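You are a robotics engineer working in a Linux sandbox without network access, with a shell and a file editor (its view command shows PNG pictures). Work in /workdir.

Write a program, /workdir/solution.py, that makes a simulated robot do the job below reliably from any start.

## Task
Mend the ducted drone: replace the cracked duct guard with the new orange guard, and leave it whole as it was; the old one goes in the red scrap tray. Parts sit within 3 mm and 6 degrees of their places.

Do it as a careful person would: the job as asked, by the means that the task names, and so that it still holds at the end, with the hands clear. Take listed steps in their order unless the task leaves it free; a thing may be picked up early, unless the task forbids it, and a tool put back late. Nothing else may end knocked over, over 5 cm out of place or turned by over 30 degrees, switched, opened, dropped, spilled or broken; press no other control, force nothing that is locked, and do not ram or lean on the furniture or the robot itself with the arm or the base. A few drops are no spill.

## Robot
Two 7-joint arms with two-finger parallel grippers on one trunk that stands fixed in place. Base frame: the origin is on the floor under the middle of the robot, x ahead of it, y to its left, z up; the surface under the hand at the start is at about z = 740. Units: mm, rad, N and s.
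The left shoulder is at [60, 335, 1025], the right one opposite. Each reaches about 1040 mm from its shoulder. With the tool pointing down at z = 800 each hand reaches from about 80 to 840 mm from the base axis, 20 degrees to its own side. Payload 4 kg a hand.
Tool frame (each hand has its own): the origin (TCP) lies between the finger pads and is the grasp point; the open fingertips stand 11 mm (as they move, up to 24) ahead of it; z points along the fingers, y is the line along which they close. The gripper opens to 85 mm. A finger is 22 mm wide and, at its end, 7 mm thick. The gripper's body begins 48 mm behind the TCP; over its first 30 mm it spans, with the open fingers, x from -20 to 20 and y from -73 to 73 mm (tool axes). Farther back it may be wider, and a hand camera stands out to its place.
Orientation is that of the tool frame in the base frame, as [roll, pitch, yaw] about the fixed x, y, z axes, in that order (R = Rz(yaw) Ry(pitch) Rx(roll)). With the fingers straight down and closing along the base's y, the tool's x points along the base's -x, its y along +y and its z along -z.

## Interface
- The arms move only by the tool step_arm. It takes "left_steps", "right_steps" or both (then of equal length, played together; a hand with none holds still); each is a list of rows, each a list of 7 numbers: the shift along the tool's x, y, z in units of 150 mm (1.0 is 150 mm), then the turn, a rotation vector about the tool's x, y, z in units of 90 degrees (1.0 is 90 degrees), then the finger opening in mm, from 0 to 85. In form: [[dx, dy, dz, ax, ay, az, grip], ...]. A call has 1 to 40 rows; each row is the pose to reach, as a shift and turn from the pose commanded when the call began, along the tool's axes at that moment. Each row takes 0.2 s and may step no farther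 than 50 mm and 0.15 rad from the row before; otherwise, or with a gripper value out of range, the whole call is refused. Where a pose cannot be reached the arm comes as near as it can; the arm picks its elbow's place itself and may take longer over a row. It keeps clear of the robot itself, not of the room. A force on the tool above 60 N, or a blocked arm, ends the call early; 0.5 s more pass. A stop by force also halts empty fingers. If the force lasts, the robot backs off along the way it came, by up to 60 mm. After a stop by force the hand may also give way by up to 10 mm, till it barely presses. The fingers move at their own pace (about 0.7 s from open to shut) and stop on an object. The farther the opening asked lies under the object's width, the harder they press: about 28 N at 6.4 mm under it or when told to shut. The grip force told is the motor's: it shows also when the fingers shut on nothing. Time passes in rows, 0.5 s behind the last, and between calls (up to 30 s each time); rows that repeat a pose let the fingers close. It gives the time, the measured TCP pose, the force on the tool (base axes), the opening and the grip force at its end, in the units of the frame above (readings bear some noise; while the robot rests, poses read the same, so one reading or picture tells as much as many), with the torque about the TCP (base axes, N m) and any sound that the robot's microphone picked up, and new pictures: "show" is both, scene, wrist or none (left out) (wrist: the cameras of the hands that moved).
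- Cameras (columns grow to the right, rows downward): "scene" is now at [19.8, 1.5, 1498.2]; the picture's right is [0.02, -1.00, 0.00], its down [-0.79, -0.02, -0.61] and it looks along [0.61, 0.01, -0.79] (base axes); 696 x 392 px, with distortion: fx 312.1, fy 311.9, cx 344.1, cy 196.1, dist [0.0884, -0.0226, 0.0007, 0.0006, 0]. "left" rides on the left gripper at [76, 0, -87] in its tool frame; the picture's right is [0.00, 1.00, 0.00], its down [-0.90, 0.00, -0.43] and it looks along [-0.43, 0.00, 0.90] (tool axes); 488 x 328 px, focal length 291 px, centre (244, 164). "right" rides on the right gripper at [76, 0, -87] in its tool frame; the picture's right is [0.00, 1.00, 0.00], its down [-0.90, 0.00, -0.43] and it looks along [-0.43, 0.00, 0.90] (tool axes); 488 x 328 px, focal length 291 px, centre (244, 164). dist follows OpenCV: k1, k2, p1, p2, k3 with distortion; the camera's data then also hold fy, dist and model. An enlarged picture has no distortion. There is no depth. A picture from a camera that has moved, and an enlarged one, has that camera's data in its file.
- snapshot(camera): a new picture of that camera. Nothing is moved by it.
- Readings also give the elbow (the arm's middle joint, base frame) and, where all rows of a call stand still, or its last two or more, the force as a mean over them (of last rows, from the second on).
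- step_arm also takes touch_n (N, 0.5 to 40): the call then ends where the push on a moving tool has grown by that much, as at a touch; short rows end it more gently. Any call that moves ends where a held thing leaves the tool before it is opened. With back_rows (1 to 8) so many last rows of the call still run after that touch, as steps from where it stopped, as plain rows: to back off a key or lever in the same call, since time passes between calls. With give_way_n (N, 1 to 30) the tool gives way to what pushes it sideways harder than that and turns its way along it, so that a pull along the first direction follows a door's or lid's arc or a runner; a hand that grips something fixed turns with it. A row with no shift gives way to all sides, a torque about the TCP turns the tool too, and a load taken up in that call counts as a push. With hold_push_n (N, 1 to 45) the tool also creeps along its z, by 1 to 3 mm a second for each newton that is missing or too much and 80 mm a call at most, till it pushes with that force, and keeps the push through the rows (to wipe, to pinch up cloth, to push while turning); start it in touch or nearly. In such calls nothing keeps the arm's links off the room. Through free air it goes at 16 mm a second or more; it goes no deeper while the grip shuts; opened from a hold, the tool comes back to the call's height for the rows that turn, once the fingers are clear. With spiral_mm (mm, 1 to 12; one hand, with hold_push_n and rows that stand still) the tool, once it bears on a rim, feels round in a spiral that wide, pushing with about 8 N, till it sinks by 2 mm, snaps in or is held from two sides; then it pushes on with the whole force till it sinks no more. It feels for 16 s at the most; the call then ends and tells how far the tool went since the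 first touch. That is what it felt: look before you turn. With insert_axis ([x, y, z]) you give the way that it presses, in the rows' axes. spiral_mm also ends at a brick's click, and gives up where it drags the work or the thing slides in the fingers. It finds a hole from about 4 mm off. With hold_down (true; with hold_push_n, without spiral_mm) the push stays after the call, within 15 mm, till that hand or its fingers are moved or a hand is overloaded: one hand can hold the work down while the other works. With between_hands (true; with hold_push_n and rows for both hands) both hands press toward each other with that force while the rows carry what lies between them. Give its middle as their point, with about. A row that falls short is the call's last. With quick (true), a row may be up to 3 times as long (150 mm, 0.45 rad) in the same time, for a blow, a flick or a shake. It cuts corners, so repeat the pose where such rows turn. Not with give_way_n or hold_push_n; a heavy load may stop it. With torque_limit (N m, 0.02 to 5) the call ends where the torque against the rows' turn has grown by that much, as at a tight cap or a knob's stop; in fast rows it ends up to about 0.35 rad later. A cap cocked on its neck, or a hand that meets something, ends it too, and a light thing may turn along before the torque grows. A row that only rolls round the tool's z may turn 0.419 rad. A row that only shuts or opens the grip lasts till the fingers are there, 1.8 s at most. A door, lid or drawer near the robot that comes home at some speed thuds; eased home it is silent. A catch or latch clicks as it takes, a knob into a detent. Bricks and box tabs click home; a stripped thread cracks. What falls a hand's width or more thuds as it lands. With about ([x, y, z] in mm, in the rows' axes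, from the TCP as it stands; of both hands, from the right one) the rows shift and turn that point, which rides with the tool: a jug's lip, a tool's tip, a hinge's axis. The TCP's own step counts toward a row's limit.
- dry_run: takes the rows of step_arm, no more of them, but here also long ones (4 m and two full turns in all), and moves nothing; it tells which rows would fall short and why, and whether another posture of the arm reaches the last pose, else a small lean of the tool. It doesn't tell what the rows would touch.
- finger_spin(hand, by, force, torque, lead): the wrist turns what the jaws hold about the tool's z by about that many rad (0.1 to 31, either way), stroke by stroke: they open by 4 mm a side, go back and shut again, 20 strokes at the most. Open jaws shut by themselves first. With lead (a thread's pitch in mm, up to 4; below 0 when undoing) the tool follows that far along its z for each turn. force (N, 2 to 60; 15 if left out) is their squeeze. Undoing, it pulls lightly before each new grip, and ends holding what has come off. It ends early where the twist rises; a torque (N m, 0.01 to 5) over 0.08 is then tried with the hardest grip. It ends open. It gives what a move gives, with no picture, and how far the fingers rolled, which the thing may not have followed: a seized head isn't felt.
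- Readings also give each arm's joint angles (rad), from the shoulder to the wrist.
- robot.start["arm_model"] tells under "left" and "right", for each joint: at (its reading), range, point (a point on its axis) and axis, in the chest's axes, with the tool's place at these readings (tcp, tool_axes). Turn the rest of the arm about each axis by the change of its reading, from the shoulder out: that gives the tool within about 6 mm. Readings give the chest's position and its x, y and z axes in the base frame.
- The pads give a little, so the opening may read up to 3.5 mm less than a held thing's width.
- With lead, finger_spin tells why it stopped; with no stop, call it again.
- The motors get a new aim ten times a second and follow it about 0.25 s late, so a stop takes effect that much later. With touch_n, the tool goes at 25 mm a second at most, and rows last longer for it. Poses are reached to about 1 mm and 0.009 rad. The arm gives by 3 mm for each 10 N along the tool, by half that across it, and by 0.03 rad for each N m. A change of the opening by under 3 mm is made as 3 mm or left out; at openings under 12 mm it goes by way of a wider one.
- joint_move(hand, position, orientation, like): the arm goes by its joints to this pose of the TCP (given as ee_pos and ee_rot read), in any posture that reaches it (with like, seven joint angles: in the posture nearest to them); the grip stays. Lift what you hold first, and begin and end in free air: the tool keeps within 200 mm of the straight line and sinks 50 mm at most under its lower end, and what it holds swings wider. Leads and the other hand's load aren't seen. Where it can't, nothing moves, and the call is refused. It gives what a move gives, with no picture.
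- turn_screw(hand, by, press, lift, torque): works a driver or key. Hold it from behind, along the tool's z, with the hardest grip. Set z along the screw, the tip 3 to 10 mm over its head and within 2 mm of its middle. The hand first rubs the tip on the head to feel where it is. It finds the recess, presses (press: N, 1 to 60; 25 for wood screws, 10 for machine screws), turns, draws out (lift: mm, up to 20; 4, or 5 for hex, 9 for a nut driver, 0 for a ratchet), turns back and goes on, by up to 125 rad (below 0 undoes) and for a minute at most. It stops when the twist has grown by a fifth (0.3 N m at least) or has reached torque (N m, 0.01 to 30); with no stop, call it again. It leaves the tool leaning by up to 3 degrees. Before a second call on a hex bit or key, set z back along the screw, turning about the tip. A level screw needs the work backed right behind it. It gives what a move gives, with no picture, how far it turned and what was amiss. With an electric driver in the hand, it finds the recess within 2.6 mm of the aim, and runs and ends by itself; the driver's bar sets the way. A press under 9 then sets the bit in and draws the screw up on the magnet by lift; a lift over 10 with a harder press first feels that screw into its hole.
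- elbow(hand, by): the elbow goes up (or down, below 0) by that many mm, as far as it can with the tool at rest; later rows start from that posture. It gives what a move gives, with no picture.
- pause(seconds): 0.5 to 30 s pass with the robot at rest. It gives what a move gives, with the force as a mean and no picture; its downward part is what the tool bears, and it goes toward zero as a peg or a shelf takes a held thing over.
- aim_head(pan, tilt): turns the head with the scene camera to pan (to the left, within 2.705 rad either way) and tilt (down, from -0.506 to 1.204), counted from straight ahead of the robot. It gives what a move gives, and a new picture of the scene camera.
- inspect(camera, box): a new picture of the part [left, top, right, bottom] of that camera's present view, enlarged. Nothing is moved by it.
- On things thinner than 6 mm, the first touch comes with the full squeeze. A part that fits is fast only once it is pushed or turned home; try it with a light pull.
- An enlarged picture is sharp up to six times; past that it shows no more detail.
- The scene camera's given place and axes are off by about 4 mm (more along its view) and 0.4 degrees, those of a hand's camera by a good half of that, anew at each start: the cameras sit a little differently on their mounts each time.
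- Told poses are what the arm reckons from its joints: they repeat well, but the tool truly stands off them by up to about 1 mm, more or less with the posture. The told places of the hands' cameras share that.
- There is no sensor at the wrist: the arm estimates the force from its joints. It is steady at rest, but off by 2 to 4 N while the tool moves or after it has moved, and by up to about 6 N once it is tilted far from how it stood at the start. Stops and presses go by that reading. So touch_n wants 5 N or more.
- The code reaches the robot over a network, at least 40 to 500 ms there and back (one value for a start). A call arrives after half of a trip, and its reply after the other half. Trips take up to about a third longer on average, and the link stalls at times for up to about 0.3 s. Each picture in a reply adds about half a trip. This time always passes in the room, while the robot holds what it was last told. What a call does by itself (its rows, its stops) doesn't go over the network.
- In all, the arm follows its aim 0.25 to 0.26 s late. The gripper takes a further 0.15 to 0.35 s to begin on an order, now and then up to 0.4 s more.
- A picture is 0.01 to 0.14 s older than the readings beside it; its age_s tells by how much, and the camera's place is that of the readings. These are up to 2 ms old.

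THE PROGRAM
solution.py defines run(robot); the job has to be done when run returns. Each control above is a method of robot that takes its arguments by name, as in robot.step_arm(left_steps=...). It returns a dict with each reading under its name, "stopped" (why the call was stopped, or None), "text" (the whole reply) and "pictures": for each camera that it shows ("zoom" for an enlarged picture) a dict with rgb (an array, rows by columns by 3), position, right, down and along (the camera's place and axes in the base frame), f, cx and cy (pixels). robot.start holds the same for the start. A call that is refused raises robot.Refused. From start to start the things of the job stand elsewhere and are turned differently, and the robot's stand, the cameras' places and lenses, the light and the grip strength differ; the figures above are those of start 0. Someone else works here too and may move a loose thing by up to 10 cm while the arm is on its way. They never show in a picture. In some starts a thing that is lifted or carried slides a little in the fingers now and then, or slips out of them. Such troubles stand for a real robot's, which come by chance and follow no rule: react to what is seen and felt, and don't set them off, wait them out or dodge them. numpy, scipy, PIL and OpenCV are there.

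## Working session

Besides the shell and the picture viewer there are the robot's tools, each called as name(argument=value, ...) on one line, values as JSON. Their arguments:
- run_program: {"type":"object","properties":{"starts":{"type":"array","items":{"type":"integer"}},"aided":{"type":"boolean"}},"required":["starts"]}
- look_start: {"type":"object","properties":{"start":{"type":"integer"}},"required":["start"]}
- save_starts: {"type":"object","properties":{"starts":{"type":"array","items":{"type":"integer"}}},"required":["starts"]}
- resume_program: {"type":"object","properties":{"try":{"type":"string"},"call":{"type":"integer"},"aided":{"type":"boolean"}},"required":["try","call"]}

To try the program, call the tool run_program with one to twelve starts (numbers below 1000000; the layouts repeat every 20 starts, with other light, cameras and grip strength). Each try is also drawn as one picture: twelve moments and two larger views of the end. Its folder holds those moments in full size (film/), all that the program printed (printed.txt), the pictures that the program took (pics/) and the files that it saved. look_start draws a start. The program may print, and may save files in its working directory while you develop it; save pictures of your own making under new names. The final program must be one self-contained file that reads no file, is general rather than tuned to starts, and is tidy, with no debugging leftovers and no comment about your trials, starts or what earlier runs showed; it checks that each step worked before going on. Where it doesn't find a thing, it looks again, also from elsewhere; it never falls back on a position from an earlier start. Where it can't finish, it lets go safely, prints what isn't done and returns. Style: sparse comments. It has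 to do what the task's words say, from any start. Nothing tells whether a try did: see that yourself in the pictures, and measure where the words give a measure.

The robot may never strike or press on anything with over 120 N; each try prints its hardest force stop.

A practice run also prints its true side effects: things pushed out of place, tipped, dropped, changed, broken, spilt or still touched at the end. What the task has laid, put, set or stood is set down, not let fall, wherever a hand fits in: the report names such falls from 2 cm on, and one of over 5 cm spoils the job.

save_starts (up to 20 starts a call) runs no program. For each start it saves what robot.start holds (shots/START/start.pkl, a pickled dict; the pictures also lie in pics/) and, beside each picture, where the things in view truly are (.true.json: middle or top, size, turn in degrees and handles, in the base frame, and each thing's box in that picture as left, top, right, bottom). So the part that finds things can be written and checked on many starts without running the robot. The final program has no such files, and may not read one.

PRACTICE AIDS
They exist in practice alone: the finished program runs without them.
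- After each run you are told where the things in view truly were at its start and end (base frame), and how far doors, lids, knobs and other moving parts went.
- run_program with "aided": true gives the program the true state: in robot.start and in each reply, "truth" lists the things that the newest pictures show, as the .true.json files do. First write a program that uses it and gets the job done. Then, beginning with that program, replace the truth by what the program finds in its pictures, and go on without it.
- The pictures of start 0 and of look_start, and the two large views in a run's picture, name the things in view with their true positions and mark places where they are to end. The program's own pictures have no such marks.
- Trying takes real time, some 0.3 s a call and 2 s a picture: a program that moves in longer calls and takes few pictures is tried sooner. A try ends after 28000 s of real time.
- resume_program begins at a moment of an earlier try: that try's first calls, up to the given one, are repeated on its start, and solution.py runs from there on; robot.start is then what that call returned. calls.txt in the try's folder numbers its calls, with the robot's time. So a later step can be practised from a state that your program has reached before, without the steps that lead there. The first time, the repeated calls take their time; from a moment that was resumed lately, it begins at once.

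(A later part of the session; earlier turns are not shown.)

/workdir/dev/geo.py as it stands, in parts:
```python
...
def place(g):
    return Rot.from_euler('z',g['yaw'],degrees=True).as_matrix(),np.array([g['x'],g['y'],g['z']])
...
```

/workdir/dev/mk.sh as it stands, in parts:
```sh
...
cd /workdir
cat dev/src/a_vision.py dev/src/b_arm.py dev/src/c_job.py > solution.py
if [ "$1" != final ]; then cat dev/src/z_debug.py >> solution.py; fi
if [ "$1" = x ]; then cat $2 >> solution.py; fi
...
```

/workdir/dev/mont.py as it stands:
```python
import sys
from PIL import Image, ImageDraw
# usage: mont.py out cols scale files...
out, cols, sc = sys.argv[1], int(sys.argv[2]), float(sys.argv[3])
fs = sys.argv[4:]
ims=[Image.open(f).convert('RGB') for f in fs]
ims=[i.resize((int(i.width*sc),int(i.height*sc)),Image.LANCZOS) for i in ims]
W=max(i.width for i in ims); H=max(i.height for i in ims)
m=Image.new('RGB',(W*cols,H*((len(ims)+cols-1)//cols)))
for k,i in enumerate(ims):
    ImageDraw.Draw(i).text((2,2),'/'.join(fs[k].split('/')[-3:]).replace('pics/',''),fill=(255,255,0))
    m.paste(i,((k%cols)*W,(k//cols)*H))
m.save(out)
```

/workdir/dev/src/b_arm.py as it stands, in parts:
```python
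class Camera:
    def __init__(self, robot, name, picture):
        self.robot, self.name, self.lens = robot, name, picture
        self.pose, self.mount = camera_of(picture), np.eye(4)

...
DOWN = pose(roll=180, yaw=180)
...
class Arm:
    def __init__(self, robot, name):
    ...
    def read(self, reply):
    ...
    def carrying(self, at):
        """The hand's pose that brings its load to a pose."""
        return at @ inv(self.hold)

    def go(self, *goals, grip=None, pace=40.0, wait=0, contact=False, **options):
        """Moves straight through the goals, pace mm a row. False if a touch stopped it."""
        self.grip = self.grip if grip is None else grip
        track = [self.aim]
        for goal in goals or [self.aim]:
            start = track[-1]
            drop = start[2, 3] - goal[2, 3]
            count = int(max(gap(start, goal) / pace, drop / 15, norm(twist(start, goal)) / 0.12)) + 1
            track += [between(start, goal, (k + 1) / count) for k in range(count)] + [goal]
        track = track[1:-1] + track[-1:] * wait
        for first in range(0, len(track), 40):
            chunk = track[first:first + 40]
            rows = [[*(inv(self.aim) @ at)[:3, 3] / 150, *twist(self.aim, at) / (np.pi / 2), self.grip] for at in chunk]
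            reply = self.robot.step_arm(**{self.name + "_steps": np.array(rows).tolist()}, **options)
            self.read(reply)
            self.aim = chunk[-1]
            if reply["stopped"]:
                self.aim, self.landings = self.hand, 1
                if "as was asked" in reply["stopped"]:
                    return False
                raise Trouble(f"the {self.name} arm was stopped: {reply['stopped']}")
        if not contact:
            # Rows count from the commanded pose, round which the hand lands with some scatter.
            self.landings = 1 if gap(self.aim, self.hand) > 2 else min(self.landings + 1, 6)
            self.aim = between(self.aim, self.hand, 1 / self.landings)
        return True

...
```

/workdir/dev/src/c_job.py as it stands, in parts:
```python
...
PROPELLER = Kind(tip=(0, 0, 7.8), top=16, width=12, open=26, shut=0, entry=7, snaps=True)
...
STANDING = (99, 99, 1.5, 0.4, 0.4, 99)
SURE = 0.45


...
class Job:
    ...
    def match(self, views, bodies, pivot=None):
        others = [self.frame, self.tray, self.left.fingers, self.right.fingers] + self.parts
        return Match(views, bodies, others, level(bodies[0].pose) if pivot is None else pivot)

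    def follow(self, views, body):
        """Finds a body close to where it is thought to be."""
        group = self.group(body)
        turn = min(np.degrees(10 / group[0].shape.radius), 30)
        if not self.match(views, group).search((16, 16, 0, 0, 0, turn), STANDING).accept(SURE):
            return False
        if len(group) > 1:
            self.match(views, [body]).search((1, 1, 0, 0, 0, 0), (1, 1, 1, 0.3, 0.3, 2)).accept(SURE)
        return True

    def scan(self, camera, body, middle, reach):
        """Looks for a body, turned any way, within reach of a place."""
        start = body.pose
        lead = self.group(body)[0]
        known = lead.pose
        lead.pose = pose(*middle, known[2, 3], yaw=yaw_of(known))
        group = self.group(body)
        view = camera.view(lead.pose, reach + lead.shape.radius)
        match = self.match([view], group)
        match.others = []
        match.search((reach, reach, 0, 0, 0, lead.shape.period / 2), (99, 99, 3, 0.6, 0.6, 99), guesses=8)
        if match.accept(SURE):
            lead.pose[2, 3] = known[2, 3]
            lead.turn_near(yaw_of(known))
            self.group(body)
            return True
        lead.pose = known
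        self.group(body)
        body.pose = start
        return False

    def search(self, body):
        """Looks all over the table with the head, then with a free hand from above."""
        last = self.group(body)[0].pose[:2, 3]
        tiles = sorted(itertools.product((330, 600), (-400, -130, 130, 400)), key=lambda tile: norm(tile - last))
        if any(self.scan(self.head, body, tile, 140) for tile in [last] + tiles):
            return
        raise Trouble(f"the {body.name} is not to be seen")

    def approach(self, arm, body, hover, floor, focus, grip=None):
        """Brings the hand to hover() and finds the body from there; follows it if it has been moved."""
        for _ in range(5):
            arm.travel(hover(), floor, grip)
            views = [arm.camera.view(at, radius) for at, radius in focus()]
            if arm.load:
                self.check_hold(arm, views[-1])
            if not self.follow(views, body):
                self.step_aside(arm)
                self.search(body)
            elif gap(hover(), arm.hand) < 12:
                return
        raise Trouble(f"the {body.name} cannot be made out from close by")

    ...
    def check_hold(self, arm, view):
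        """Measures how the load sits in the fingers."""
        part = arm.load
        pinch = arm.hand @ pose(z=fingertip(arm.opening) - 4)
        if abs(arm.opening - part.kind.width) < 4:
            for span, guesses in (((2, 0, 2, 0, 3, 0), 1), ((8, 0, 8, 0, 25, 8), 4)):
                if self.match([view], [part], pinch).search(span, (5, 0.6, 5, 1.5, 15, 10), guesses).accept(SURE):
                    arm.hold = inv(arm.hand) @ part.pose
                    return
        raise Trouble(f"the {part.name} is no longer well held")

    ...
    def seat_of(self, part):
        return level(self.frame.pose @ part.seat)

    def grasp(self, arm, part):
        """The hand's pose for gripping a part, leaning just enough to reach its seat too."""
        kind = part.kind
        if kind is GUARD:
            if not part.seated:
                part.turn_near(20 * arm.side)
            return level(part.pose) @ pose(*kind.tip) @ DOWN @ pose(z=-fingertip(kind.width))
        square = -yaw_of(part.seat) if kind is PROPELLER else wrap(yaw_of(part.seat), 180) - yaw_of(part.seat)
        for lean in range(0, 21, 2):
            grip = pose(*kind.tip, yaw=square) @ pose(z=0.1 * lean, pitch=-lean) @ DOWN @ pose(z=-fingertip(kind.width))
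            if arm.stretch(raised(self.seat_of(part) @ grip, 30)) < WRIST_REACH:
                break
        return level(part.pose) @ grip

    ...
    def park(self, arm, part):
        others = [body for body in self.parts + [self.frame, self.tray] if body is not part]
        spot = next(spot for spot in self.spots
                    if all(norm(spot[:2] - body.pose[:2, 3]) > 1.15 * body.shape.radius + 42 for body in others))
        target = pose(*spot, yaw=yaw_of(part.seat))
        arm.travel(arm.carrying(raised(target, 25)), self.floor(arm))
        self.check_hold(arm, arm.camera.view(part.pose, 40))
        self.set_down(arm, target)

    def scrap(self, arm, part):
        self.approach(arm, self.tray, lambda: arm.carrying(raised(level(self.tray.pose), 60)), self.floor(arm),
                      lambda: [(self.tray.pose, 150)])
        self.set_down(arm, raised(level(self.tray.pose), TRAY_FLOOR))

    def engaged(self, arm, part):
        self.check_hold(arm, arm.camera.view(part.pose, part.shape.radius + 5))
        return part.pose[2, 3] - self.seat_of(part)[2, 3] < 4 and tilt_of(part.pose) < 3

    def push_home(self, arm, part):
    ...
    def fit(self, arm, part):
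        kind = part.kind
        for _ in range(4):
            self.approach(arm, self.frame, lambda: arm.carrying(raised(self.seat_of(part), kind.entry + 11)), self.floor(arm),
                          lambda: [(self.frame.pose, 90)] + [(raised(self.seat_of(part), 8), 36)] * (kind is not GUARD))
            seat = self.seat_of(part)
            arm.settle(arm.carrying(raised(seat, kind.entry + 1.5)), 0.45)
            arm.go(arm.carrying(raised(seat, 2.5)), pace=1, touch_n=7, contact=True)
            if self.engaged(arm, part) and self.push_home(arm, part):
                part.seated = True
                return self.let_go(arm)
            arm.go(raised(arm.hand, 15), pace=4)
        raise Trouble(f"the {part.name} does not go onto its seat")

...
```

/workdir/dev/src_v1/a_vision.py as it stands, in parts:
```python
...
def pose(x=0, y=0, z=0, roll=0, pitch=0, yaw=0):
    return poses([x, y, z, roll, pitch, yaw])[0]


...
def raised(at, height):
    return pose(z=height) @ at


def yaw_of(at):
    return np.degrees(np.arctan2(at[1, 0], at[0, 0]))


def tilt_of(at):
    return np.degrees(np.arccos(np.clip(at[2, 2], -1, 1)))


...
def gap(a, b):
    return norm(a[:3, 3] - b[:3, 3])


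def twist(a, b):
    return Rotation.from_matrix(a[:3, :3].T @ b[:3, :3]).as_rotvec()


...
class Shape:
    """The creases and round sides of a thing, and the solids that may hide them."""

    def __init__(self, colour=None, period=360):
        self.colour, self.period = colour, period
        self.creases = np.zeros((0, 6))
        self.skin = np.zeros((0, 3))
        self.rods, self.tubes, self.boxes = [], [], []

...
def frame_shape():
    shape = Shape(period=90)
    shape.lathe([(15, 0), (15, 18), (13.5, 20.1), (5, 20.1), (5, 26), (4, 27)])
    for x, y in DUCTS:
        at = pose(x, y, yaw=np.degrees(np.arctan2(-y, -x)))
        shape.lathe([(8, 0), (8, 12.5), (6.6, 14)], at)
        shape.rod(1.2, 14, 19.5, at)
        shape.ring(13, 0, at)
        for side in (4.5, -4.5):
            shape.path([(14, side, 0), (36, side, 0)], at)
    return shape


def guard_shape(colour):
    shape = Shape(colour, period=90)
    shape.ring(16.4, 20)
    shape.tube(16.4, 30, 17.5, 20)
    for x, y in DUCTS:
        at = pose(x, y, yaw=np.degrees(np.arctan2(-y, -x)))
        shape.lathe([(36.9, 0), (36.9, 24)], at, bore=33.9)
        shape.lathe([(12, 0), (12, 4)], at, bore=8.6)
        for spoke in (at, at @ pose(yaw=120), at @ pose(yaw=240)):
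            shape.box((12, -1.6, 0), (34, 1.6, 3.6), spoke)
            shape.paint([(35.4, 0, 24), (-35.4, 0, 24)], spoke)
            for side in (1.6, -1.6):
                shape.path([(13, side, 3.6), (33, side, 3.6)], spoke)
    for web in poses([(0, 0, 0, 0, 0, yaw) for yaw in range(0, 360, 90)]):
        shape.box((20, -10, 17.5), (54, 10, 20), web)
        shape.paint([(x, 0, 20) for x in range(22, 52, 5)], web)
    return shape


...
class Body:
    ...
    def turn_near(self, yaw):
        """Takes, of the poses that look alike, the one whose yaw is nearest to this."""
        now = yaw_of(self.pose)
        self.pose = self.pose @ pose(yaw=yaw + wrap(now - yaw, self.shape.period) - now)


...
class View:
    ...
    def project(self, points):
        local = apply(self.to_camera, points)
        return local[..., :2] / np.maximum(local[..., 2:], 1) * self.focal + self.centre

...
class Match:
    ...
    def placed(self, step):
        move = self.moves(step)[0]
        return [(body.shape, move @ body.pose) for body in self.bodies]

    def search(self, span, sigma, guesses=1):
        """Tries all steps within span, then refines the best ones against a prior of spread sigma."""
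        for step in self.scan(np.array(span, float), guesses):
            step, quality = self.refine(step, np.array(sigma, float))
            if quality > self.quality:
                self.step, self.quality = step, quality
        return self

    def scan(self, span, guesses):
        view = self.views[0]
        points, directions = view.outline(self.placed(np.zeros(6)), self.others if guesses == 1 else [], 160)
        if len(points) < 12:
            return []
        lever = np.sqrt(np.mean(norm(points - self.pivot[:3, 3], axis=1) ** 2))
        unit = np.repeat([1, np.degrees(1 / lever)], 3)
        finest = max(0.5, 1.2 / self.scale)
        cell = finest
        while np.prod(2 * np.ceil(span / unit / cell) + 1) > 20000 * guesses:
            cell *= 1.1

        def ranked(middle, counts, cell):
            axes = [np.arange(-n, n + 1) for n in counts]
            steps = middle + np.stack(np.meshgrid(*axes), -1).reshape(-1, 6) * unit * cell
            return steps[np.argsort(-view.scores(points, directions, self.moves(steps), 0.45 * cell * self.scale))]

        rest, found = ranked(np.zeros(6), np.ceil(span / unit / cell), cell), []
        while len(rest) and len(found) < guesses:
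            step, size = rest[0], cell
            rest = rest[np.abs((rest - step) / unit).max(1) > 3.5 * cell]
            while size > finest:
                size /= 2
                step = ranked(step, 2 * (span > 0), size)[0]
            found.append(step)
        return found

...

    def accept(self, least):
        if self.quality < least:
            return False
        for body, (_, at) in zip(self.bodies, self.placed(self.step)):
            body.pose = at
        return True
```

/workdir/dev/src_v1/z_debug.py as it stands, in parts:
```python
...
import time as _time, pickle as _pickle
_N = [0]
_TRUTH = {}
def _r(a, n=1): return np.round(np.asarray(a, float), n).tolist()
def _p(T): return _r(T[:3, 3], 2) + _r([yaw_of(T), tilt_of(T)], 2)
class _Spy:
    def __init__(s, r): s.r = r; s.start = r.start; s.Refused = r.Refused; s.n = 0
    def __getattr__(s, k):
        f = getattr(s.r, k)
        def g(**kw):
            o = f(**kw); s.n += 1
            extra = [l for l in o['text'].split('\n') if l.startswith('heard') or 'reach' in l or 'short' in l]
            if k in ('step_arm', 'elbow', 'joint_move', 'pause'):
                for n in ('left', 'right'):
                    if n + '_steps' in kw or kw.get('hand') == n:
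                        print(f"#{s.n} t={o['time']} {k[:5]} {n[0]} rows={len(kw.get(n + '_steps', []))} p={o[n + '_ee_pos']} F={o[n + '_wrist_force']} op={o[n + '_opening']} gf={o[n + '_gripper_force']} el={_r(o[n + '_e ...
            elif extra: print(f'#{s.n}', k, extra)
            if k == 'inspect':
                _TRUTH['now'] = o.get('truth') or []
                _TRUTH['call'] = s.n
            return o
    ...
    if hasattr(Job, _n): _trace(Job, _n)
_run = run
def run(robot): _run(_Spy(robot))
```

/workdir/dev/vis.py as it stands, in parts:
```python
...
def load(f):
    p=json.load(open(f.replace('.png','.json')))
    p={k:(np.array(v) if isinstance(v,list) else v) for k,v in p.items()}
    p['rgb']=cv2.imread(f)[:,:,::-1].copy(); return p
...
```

View /tmp/m.png

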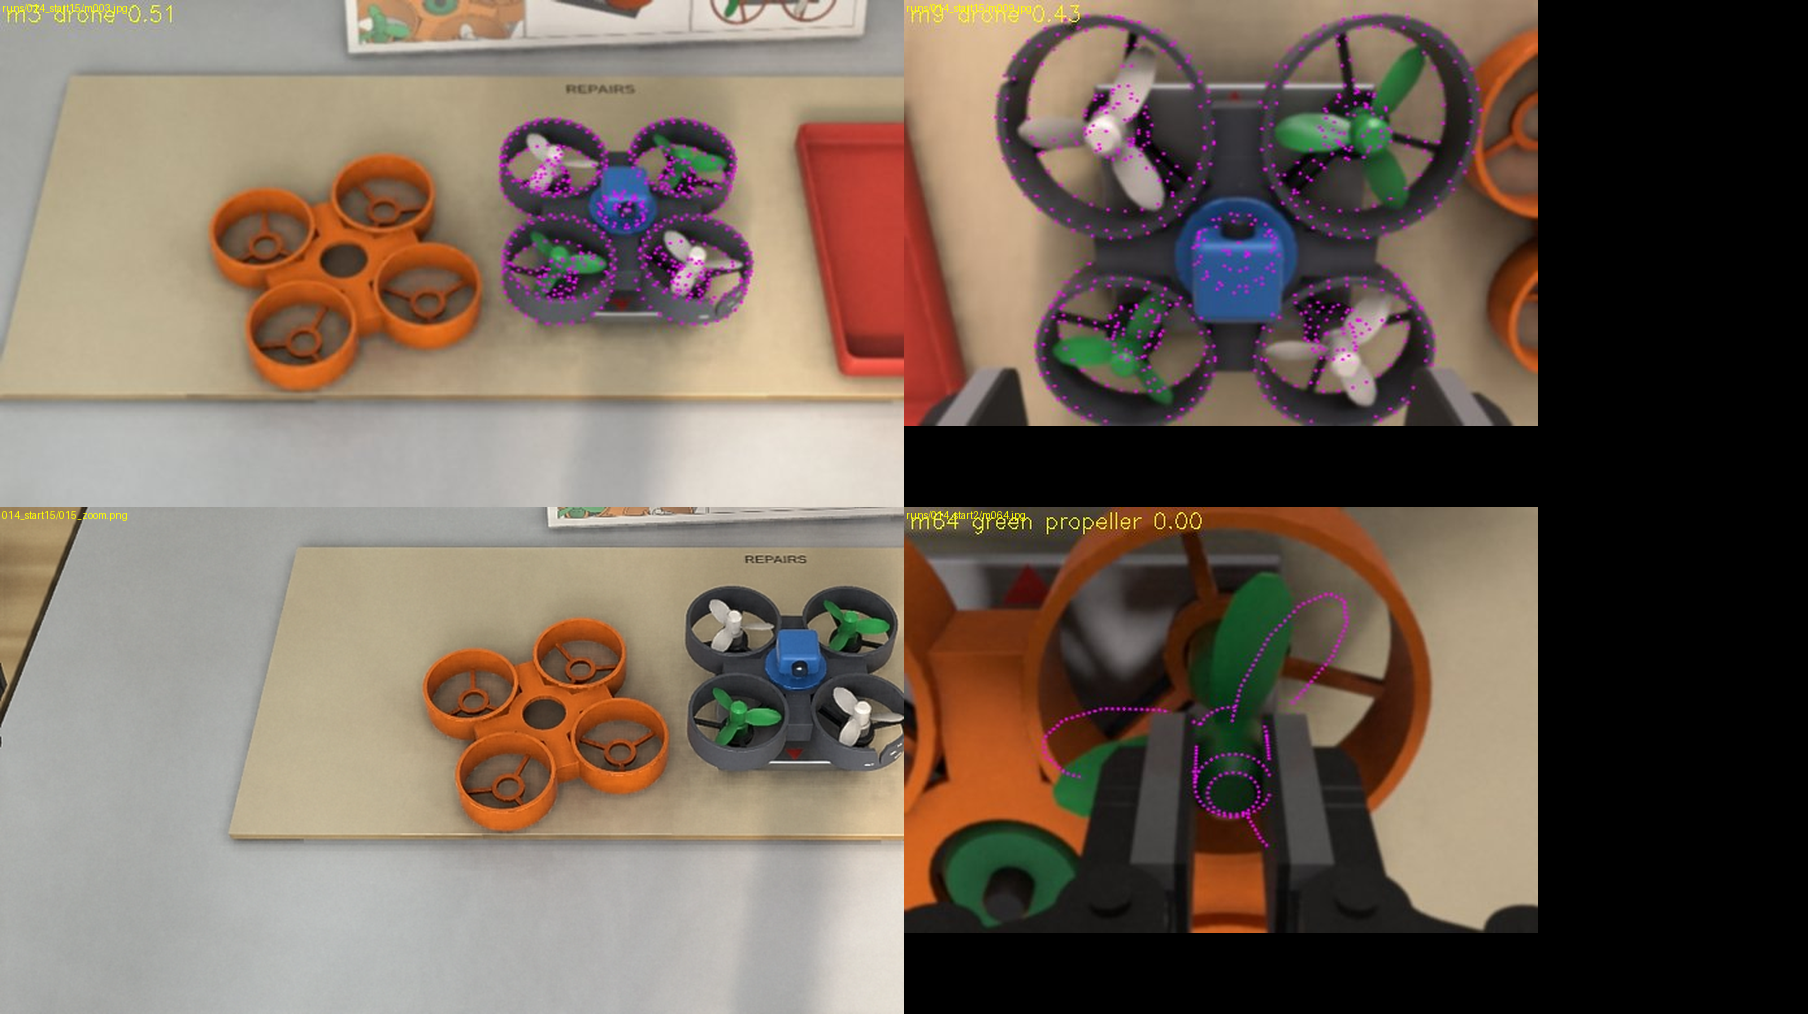

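```bash
cd /workdir; cat > dev/log.sh <<'EOF'
#!/bin/bash
f=runs/$1/log.txt; [ -f $f ] || f=runs/$1/printed.txt
cut -c1-300 $f | sed 's/ el=\[[^]]*\]//; s/ j7=[0-9.]*//; s/step_ //; s/ step=\[[^]]*\]//; s/ ([0-9.]*s)//'
EOF
dev/log.sh 014_start2 | sed -n '116,140p'; for s in 1 3 10 16; do echo "--- $s"; dev/log.sh 014_start$s | grep -E "Trouble|Once|search|stopped|q=0\.[0-4]" | grep -v "propeller+0 q=0.[0-3]"; done; python - <<'EOF'
import pickle
s=pickle.load(open('/workdir/shots/0/start.pkl','rb'))
for n in ('left','right'):
    m=s['arm_model'][n]; print(m['range'])
EOF
```

```text
== pick right white propeller
#82 t=114.7 r rows=9 p=[710.7, -14.6, 853.7] F=[0.1, 1.0, 0.4] op=26.5 gf=0.0 
   m33 @83 drone+2 q=0.59 [669.31, -58.75, 779.86, -0.21, 0.31] TRUE [670.0, -60.0] z=748.0 yaw=-90.0 tilt=0
   m34 @83 white propeller+0 q=0.66 [713.77, -14.01, 795.46, 29.9, 0.51] TRUE [715.0, -22.0] z=795.0 yaw=-90.0 tilt=0
#84 t=116.0 r rows=1 p=[709.5, -14.1, 839.5] F=[-0.1, 0.9, 0.6] op=26.5 gf=0.1 
#85 t=117.1 r rows=3 p=[709.2, -13.9, 827.9] F=[0.1, 1.0, 1.2] op=26.5 gf=0.0 
#86 t=117.9 r rows=1 p=[709.2, -13.9, 828.2] F=[0.2, 0.8, 1.2] op=26.5 gf=0.1 
#87 t=120.1 r rows=6 p=[709.3, -14.3, 828.2] F=[0.1, -0.3, 1.8] op=11.9 gf=32.4 
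== pull_off right white propeller
#88 t=122.8 r rows=11 p=[709.5, -13.6, 835.7] F=[-0.3, 0.8, -0.1] op=11.9 gf=33.0  heard: pop
#89 t=123.8 r rows=2 p=[709.7, -13.6, 842.5] F=[0.4, 1.0, 0.5] op=11.9 gf=32.5 
== park right white propeller
#90 t=128.4 r rows=20 p=[417.0, -96.6, 797.0] F=[0.0, 1.1, 0.5] op=11.9 gf=33.0 
   m35 @91 white propeller+0 q=0.39 [423.63, -96.61, 761.12, 29.66, 0.33] TRUE [420.0, -103.0] z=763.0 yaw=-105.0 tilt=1
   m36 @91 white propeller+0 q=0.44 [423.62, -96.69, 761.25, 33.77, 0.8] TRUE [420.0, -103.0] z=763.0 yaw=-105.0 tilt=1
!! Trouble in park : the white propeller is no longer well held
Once more, as the white propeller is no longer well held
#92 t=130.6 r rows=4 p=[417.0, -96.4, 812.4] F=[0.9, 1.4, 0.3] op=11.9 gf=33.2 
== park right white propeller
#93 t=131.4 r rows=1 p=[417.0, -96.1, 797.1] F=[0.7, 0.5, 1.3] op=11.9 gf=32.6 
   m37 @94 white propeller+0 q=0.38 [423.56, -96.67, 761.35, 31.11, 0.73] TRUE [420.0, -103.0] z=763.0 yaw=-105.0 tilt=1
   m38 @94 white propeller+0 q=0.65 [421.52, -96.31, 763.13, 14.32, 1.01] TRUE [420.0, -103.0] z=763.0 yaw=-105.0 tilt=1
== set_down right 
#95 t=133.4 r rows=3 p=[416.4, -96.4, 778.1] F=[0.2, 1.1, 0.8] op=11.9 gf=33.7 
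#96 t=135.0 r rows=5 p=[416.4, -96.6, 773.3] F=[-0.3, 1.8, 1.1] op=11.9 gf=33.0 
--- 1
== search drone
== search scrap tray
== search orange guard
   m7 @15 drone+0 q=0.23 [570.15, -10.46, 780.22, 0.12, 0.27] TRUE [570.0, -10.0] z=748.0 yaw=-90.0 tilt=0
--- 3
== search drone
== search scrap tray
== search orange guard
   m7 @15 drone+0 q=0.24 [569.41, 91.34, 779.84, -0.0, 0.03] TRUE [570.0, 90.0] z=748.0 yaw=-90.0 tilt=0
--- 10
== search drone
   m3 @10 drone+1 q=0.48 [672.09, 91.2, 780.1, 0.36, 0.19] 
== search scrap tray
== search orange guard
   m7 @15 drone+0 q=0.23 [669.5, 89.95, 780.87, 0.01, 0.07] TRUE [670.0, 90.0] z=748.0 yaw=-90.0 tilt=0
   m49 @139 drone+1 q=0.49 [671.2, 89.01, 780.78, 0.32, 0.35] TRUE [670.0, 90.0] z=748.0 yaw=-90.0 tilt=0
--- 16
== search drone
== search scrap tray
== search orange guard
   m7 @15 drone+0 q=0.28 [669.77, 40.34, 780.32, 0.21, 0.18] TRUE [670.0, 40.0] z=748.0 yaw=-90.0 tilt=0
   m43 @124 orange guard+0 q=0.25 [669.95, 39.9, 803.63, 0.29, 1.02] TRUE [670.0, 40.0] z=795.0 yaw=90.0 tilt=2
[[-3.05433, 3.05433], [-2.19911, 2.19911], [-3.05433, 3.05433], [0.03491, 2.53073], [-3.05433, 3.05433], [-2.04204, 2.04204], [-3.05433, 3.05433]]
[[-3.05433, 3.05433], [-2.19911, 2.19911], [-3.05433, 3.05433], [0.03491, 2.53073], [-3.05433, 3.05433], [-2.04204, 2.04204], [-3.05433, 3.05433]]
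```

```bash
cd /workdir; dev/log.sh 014_start16 | sed -n '/== pick left orange/,/== pick left white/p' | head -50;  dev/log.sh 014_start10 | sed -n '/== fit left orange/,/== fit left green/p' | head -50; python dev/mont.py /tmp/m.png 2 1.3 runs/014_start16/m043.jpg runs/014_start16/m044.jpg runs/014_start16/m045.jpg runs/014_start16/m046.jpg
```

```text
== pick left orange guard
#117 t=179.4 l rows=15 p=[535.4, 289.4, 813.0] F=[2.1, -0.3, 1.2] op=38.4 gf=0.0 
   m42 @118 orange guard+0 q=0.85 [576.87, 307.67, 747.59, 10.85, 0.09] TRUE [577.0, 307.0] z=748.0 yaw=101.0 tilt=0
#119 t=180.8 l rows=2 p=[532.3, 298.7, 798.6] F=[1.6, 0.4, 0.9] op=38.4 gf=0.1 
#120 t=182.4 l rows=5 p=[532.6, 299.1, 778.8] F=[1.5, 1.5, 0.6] op=38.4 gf=0.0 
#121 t=183.2 l rows=1 p=[532.7, 299.3, 779.2] F=[1.5, 1.5, 0.8] op=38.4 gf=0.1 
#122 t=185.7 l rows=6 p=[532.4, 299.5, 779.4] F=[0.8, 1.4, 0.9] op=25.2 gf=32.8 
== fit left orange guard
#123 t=189.9 l rows=18 p=[625.3, 39.8, 838.2] F=[0.8, -0.3, -0.3] op=25.2 gf=33.2 
   m43 @124 orange guard+0 q=0.25 [669.95, 39.9, 803.63, 0.29, 1.02] TRUE [670.0, 40.0] z=795.0 yaw=90.0 tilt=2
   m44 @124 orange guard+0 q=0.77 [669.53, 40.22, 798.29, 0.48, 1.98] TRUE [670.0, 40.0] z=795.0 yaw=90.0 tilt=2
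   m45 @124 drone+0 q=0.64 [669.78, 40.91, 780.78, 0.35, 0.03] TRUE [670.0, 41.0] z=748.0 yaw=-90.0 tilt=0
#125 t=192.0 l rows=1 p=[623.3, 41.0, 834.7] F=[1.5, -0.7, -0.1] op=25.2 gf=33.2 
#126 t=192.8 l rows=1 p=[624.0, 40.5, 834.6] F=[1.1, -0.9, -0.3] op=25.2 gf=32.6 
#127 t=196.0 l rows=13 p=[624.4, 40.3, 821.9] F=[0.5, -0.5, 0.1] op=25.2 gf=33.2 
   m46 @128 orange guard+0 q=0.79 [670.07, 41.05, 783.09, 0.55, 0.39] TRUE [670.0, 41.0] z=783.0 yaw=90.0 tilt=0
#129 t=198.4 l rows=7 p=[624.7, 39.8, 819.6] F=[0.3, 0.2, 4.4] op=25.2 gf=32.6 
== let_go left
#130 t=200.8 l rows=5 p=[624.7, 39.9, 819.6] F=[0.3, -0.3, 0.3] op=38.0 gf=0.0 
#131 t=202.0 l rows=3 p=[624.0, 39.9, 850.4] F=[0.8, 0.6, -0.5] op=38.0 gf=0.1 
== pick left white propeller
== fit left orange guard
#121 t=177.7 l rows=14 p=[625.0, 90.5, 837.1] F=[1.2, 1.0, -0.2] op=25.2 gf=43.9 
   m44 @122 orange guard+0 q=0.74 [669.56, 89.96, 805.67, -0.04, 0.23] TRUE [670.0, 90.0] z=805.0 yaw=90.0 tilt=0
   m45 @122 drone+0 q=0.59 [670.12, 89.82, 780.54, 0.02, 0.18] TRUE [670.0, 90.0] z=748.0 yaw=-90.0 tilt=0
#123 t=178.8 l rows=1 p=[624.6, 90.5, 827.4] F=[1.8, 2.0, 0.3] op=25.2 gf=44.2 
#124 t=179.6 l rows=1 p=[624.6, 90.5, 827.0] F=[1.9, 1.7, 0.1] op=25.2 gf=44.1 
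#125 t=180.3 l rows=1 p=[625.5, 90.6, 828.2] F=[1.4, 1.2, 1.2] op=25.2 gf=43.8 
#126 t=183.7 l rows=14 p=[625.5, 90.7, 814.5] F=[1.1, 1.0, -0.2] op=25.2 gf=43.8 
   m46 @127 orange guard+0 q=0.73 [670.04, 90.07, 782.67, -0.13, 0.2] TRUE [670.0, 90.0] z=782.0 yaw=90.0 tilt=0
#128 t=185.9 l rows=7 p=[626.3, 90.2, 812.9] F=[-0.2, 0.1, 4.4] op=25.2 gf=43.6 
== let_go left
#129 t=187.8 l rows=5 p=[626.0, 90.2, 811.1] F=[0.7, 0.6, 0.9] op=37.9 gf=0.1 
#130 t=188.9 l rows=3 p=[626.0, 90.4, 844.5] F=[1.5, 1.6, -1.0] op=37.9 gf=0.1 
== pick left white propeller
#131 t=191.7 l rows=11 p=[415.8, 120.7, 798.9] F=[-0.3, 2.1, -0.9] op=25.9 gf=0.1 
   m47 @132 white propeller+0 q=0.84 [417.27, 120.74, 740.05, 29.65, 0.22] TRUE [418.0, 114.0] z=740.0 yaw=-90.0 tilt=0
#133 t=193.0 l rows=2 p=[417.4, 120.7, 783.4] F=[-0.2, 0.8, -1.0] op=25.9 gf=0.0 
#134 t=194.1 l rows=3 p=[417.5, 120.5, 772.4] F=[1.4, 1.6, -1.8] op=25.9 gf=0.1 
#135 t=194.8 l rows=1 p=[417.5, 120.7, 772.3] F=[1.3, 1.7, -1.8] op=25.9 gf=0.0 
#136 t=197.2 l rows=6 p=[417.5, 120.7, 772.3] F=[1.3, 1.9, -1.6] op=12.0 gf=43.5 
== fit left white propeller
#137 t=201.6 l rows=19 p=[715.5, 136.1, 844.7] F=[1.2, 1.3, 0.4] op=12.0 gf=43.7 
   m48 @139 white propeller+0 q=0.78 [715.31, 135.13, 813.18, 30.17, 0.9] TRUE [716.0, 128.0] z=812.0 yaw=-90.0 tilt=1
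   m49 @139 drone+1 q=0.49 [671.2, 89.01, 780.78, 0.32, 0.35] TRUE [670.0, 90.0] z=748.0 yaw=-90.0 tilt=0
   m50 @139 drone+0 q=0.60 [670.43, 89.78, 781.6, 0.27, 0.17] TRUE [670.0, 90.0] z=748.0 yaw=-90.0 tilt=0
#140 t=203.2 l rows=1 p=[715.4, 135.9, 836.7] F=[0.8, 0.0, -0.4] op=12.0 gf=44.1 
#141 t=204.0 l rows=1 p=[715.1, 135.7, 835.4] F=[0.7, 0.6, 0.0] op=12.0 gf=43.9 
#142 t=204.7 l rows=1 p=[715.2, 135.7, 835.6] F=[0.6, 0.5, -0.1] op=12.0 gf=43.7 
#143 t=205.4 l rows=1 p=[715.2, 135.7, 835.6] F=[0.6, 0.7, 0.0] op=12.0 gf=44.2 
#144 t=206.2 l rows=1 p=[716.2, 135.9, 835.4] F=[0.3, 0.3, -0.2] op=12.0 gf=43.3 
#145 t=206.9 l rows=1 p=[716.2, 135.9, 835.5] F=[0.7, 0.3, 0.2] op=12.0 gf=44.0 
#146 t=207.7 l rows=1 p=[716.2, 135.9, 835.6] F=[0.7, 0.2, 0.1] op=12.0 gf=43.4 
#147 t=209.4 l rows=6 p=[715.4, 135.1, 830.1] F=[-0.3, -0.2, -1.1] op=12.0 gf=43.5 
   m51 @148 white propeller+0 q=0.75 [714.91, 135.06, 798.37, 30.22, 0.16] TRUE [715.0, 128.0] z=797.0 yaw=-90.0 tilt=0
#149 t=211.5 l rows=7 p=[715.3, 134.8, 827.7] F=[-9.3, 4.2, 20.0] op=12.0 gf=44.2  heard: snap
== let_go left
#150 t=213.9 l rows=5 p=[716.2, 134.8, 827.3] F=[0.2, 1.9, -0.1] op=26.4 gf=0.1 
#151 t=215.0 l rows=3 p=[715.6, 135.0, 838.2] F=[0.7, 0.5, -1.1] op=26.4 gf=0.1 
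== pick left green propeller
#152 t=218.6 l rows=15 p=[484.9, -27.8, 797.5] F=[0.5, 0.1, 0.4] op=26.4 gf=0.0 
   m52 @153 green propeller+0 q=0.82 [487.38, -28.73, 739.42, 30.35, 0.17] TRUE [487.0, -36.0] z=740.0 yaw=-90.0 tilt=0
#154 t=219.5 l rows=1 p=[484.6, -28.5, 782.7] F=[1.6, 2.2, -0.5] op=26.4 gf=0.2 
#155 t=220.7 l rows=3 p=[484.4, -28.4, 771.6] F=[0.7, -1.1, 0.9] op=26.4 gf=0.1 
#156 t=221.4 l rows=1 p=[484.5, -28.3, 772.0] F=[0.7, -1.0, 1.1] op=26.4 gf=0.1 
#157 t=222.2 l rows=1 p=[484.9, -28.1, 772.5] F=[-0.5, -0.1, -0.4] op=26.4 gf=0.1 
#158 t=222.9 l rows=1 p=[484.8, -28.4, 772.2] F=[0.0, -0.5, -0.8] op=26.4 gf=0.3 
#159 t=225.1 l rows=6 p=[484.6, -28.3, 772.2] F=[0.2, -0.8, 0.2] op=12.0 gf=44.3 
== fit left green propeller
```

View /tmp/m.png

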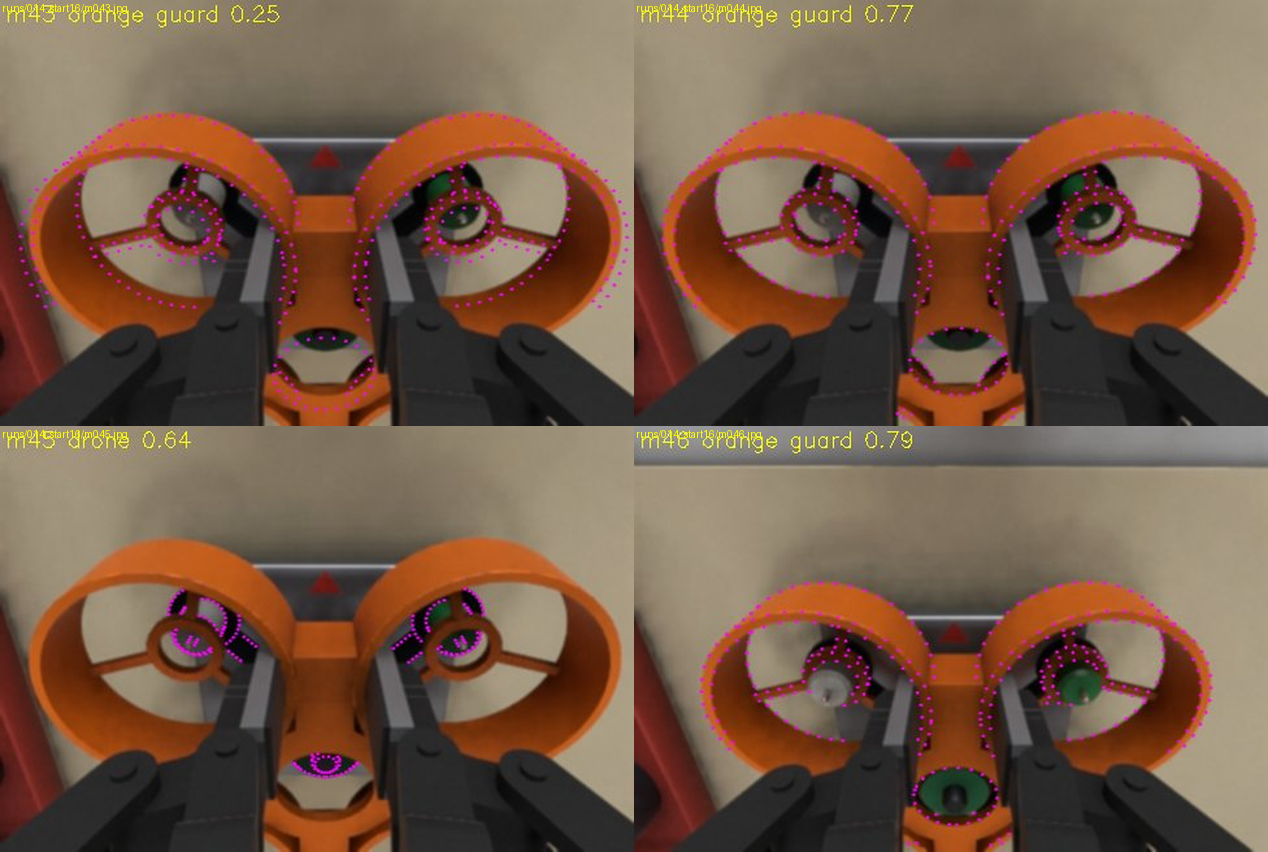

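```bash
cd /workdir; python - <<'EOF'
p='dev/src/a_vision.py'; s=open(p).read()
s=s.replace('''    def __init__(self, colour=None, period=360):
        self.colour, self.period = colour, period
''','''    def __init__(self, colour=None, period=360, sure=0.45):
        self.colour, self.period, self.sure = colour, period, sure
''')
s=s.replace('shape = Shape(period=90)','shape = Shape(period=90, sure=0.33)').replace('shape = Shape(colour, period=90)','shape = Shape(colour, period=90, sure=0.38)')
s=s.replace('''    def accept(self, least):
        if self.quality < least:
''','''    def accept(self):
        if self.quality < self.bodies[0].shape.sure:
''')
s=s.replace('''            if quality > self.quality:
                self.step''','''            if quality > self.quality + 0.01 and not self.on_twin(step):
                self.step''')
s=s.replace('''    def scan(self, span, guesses):
''','''    def on_twin(self, step):
        """Whether the step lays the body on another that looks like it."""
        shape, at = self.placed(step)[0]
        spot = self.views[0].project(at[:3, 3])
        return any(norm(self.views[0].project(place[:3, 3]) - spot) < 12 * self.scale for other, place in self.others
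                   if shape.colour and (other.colour, other.period) == (shape.colour, shape.period))

    def scan(self, span, guesses):
''')
open(p,'w').write(s)

p='dev/src/b_arm.py'; s=open(p).read()
s=s.replace('''    def go(self, *goals''','''    def prefer(self, at):
        """Of the load's poses that look alike, counts the one as its own that is handiest to bring there."""
        holds = [self.hold @ pose(yaw=turn) for turn in range(0, 360, self.load.shape.period)]
        self.hold = min(holds, key=lambda hold: norm(twist(at @ inv(hold), pose(yaw=20 * self.side) @ DOWN)))
        self.load.pose = self.hand @ self.hold

    def go(self, *goals''')
open(p,'w').write(s)

p='dev/src/c_job.py'; s=open(p).read()
s=s.replace(".accept(SURE)",".accept()").replace("SURE = 0.45\n","")
s=s.replace("        match.others = []\n","")
s=s.replace('''            for span, guesses in (((2, 0, 2, 0, 3, 0), 1), ((8, 0, 8, 0, 25, 8), 4)):
                if self.match([view], [part], pinch).search(span, (5, 0.6, 5, 1.5, 15, 10), guesses).accept():
                    arm.hold = inv(arm.hand) @ part.pose
                    return
''','''            match = self.match([view], [part], pinch)
            spin = 60 if part.kind is PROPELLER else 0
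            for span, guesses in (((2, 0, 2, 0, 3, 0), 1), ((12, 0, 12, 0, 30, 0), 4), ((6, 0, 6, 0, 0, spin), 4),
                                  ((10, 0, 10, 0, 30, spin), 8)):
                if match.quality < 0.65:
                    match.search(span, (5, 0.6, 5, 1.5, 15, 30), guesses)
            if match.accept():
                arm.hold = inv(arm.hand) @ part.pose
                return
''')
s=s.replace("            elif gap(hover(), arm.hand) < 12:","            elif gap(hover(), arm.hand) < 12 and (not arm.load or norm(twist(hover(), arm.hand)) < 0.1):")
s=s.replace('''        return part.pose[2, 3] - self.seat_of(part)[2, 3] < 4 and tilt_of(part.pose) < 3
''','''        seat = self.seat_of(part)
        return gap(part.pose, seat) < 4.3 and np.degrees(norm(twist(part.pose, seat))) < 3
''')
s=s.replace('''        for _ in range(4):
            self.approach(arm, self.frame, lambda: arm.carrying(raised(self.seat_of''','''        for _ in range(4):
            arm.prefer(self.seat_of(part))
            self.approach(arm, self.frame, lambda: arm.carrying(raised(self.seat_of''')
s=s.replace('''    def scrap(self, arm, part):
''','''    def scrap(self, arm, part):
        arm.prefer(self.tray.pose)
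''')
s=s.replace('''        target = pose(*spot, yaw=yaw_of(part.seat))
''','''        target = pose(*spot, yaw=yaw_of(part.seat))
        arm.prefer(target)
''')
s=s.replace('''        square = -yaw_of(part.seat) if kind is PROPELLER''','''        if not part.seated:
            part.turn_near(yaw_of(part.seat) + 20 * arm.side)
        square = -yaw_of(part.seat) if kind is PROPELLER''')
open(p,'w').write(s)

p='dev/src/z_debug.py'; s=open(p).read()
s=s.replace("_N = [0]\n","""_N = [0]
_print = print
_LOG = []
def print(*a):
    if not _LOG: _LOG.append(open('log.txt', 'w'))
    _print(*a, file=_LOG[0], flush=True)
    if str(a[0]).startswith(('Not done', 'Once more')): _print(*a)
""")
s=s.replace("_run = run\n","""_recover = Job.recover
def _dbg_recover(s, arm, part):
    o = s.robot.snapshot(camera=arm.name)
    print('== recover', part.name, [(x['centre'], x['foot_top_z'], x['yaw'], x['tilt']) for x in o.get('truth') or [] if 'centre' in x and part.name.split()[-1] in x['name'] and part.name.split()[0] in x['name']])
    return _recover(s, arm, part)
Job.recover = _dbg_recover
_run = run
""")
s=s.replace("(o['stopped'] or '')[:60]","(o['stopped'] or '')[:130]")
open(p,'w').write(s)
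EOF
dev/mk.sh
```

```text
1000 solution.py
```

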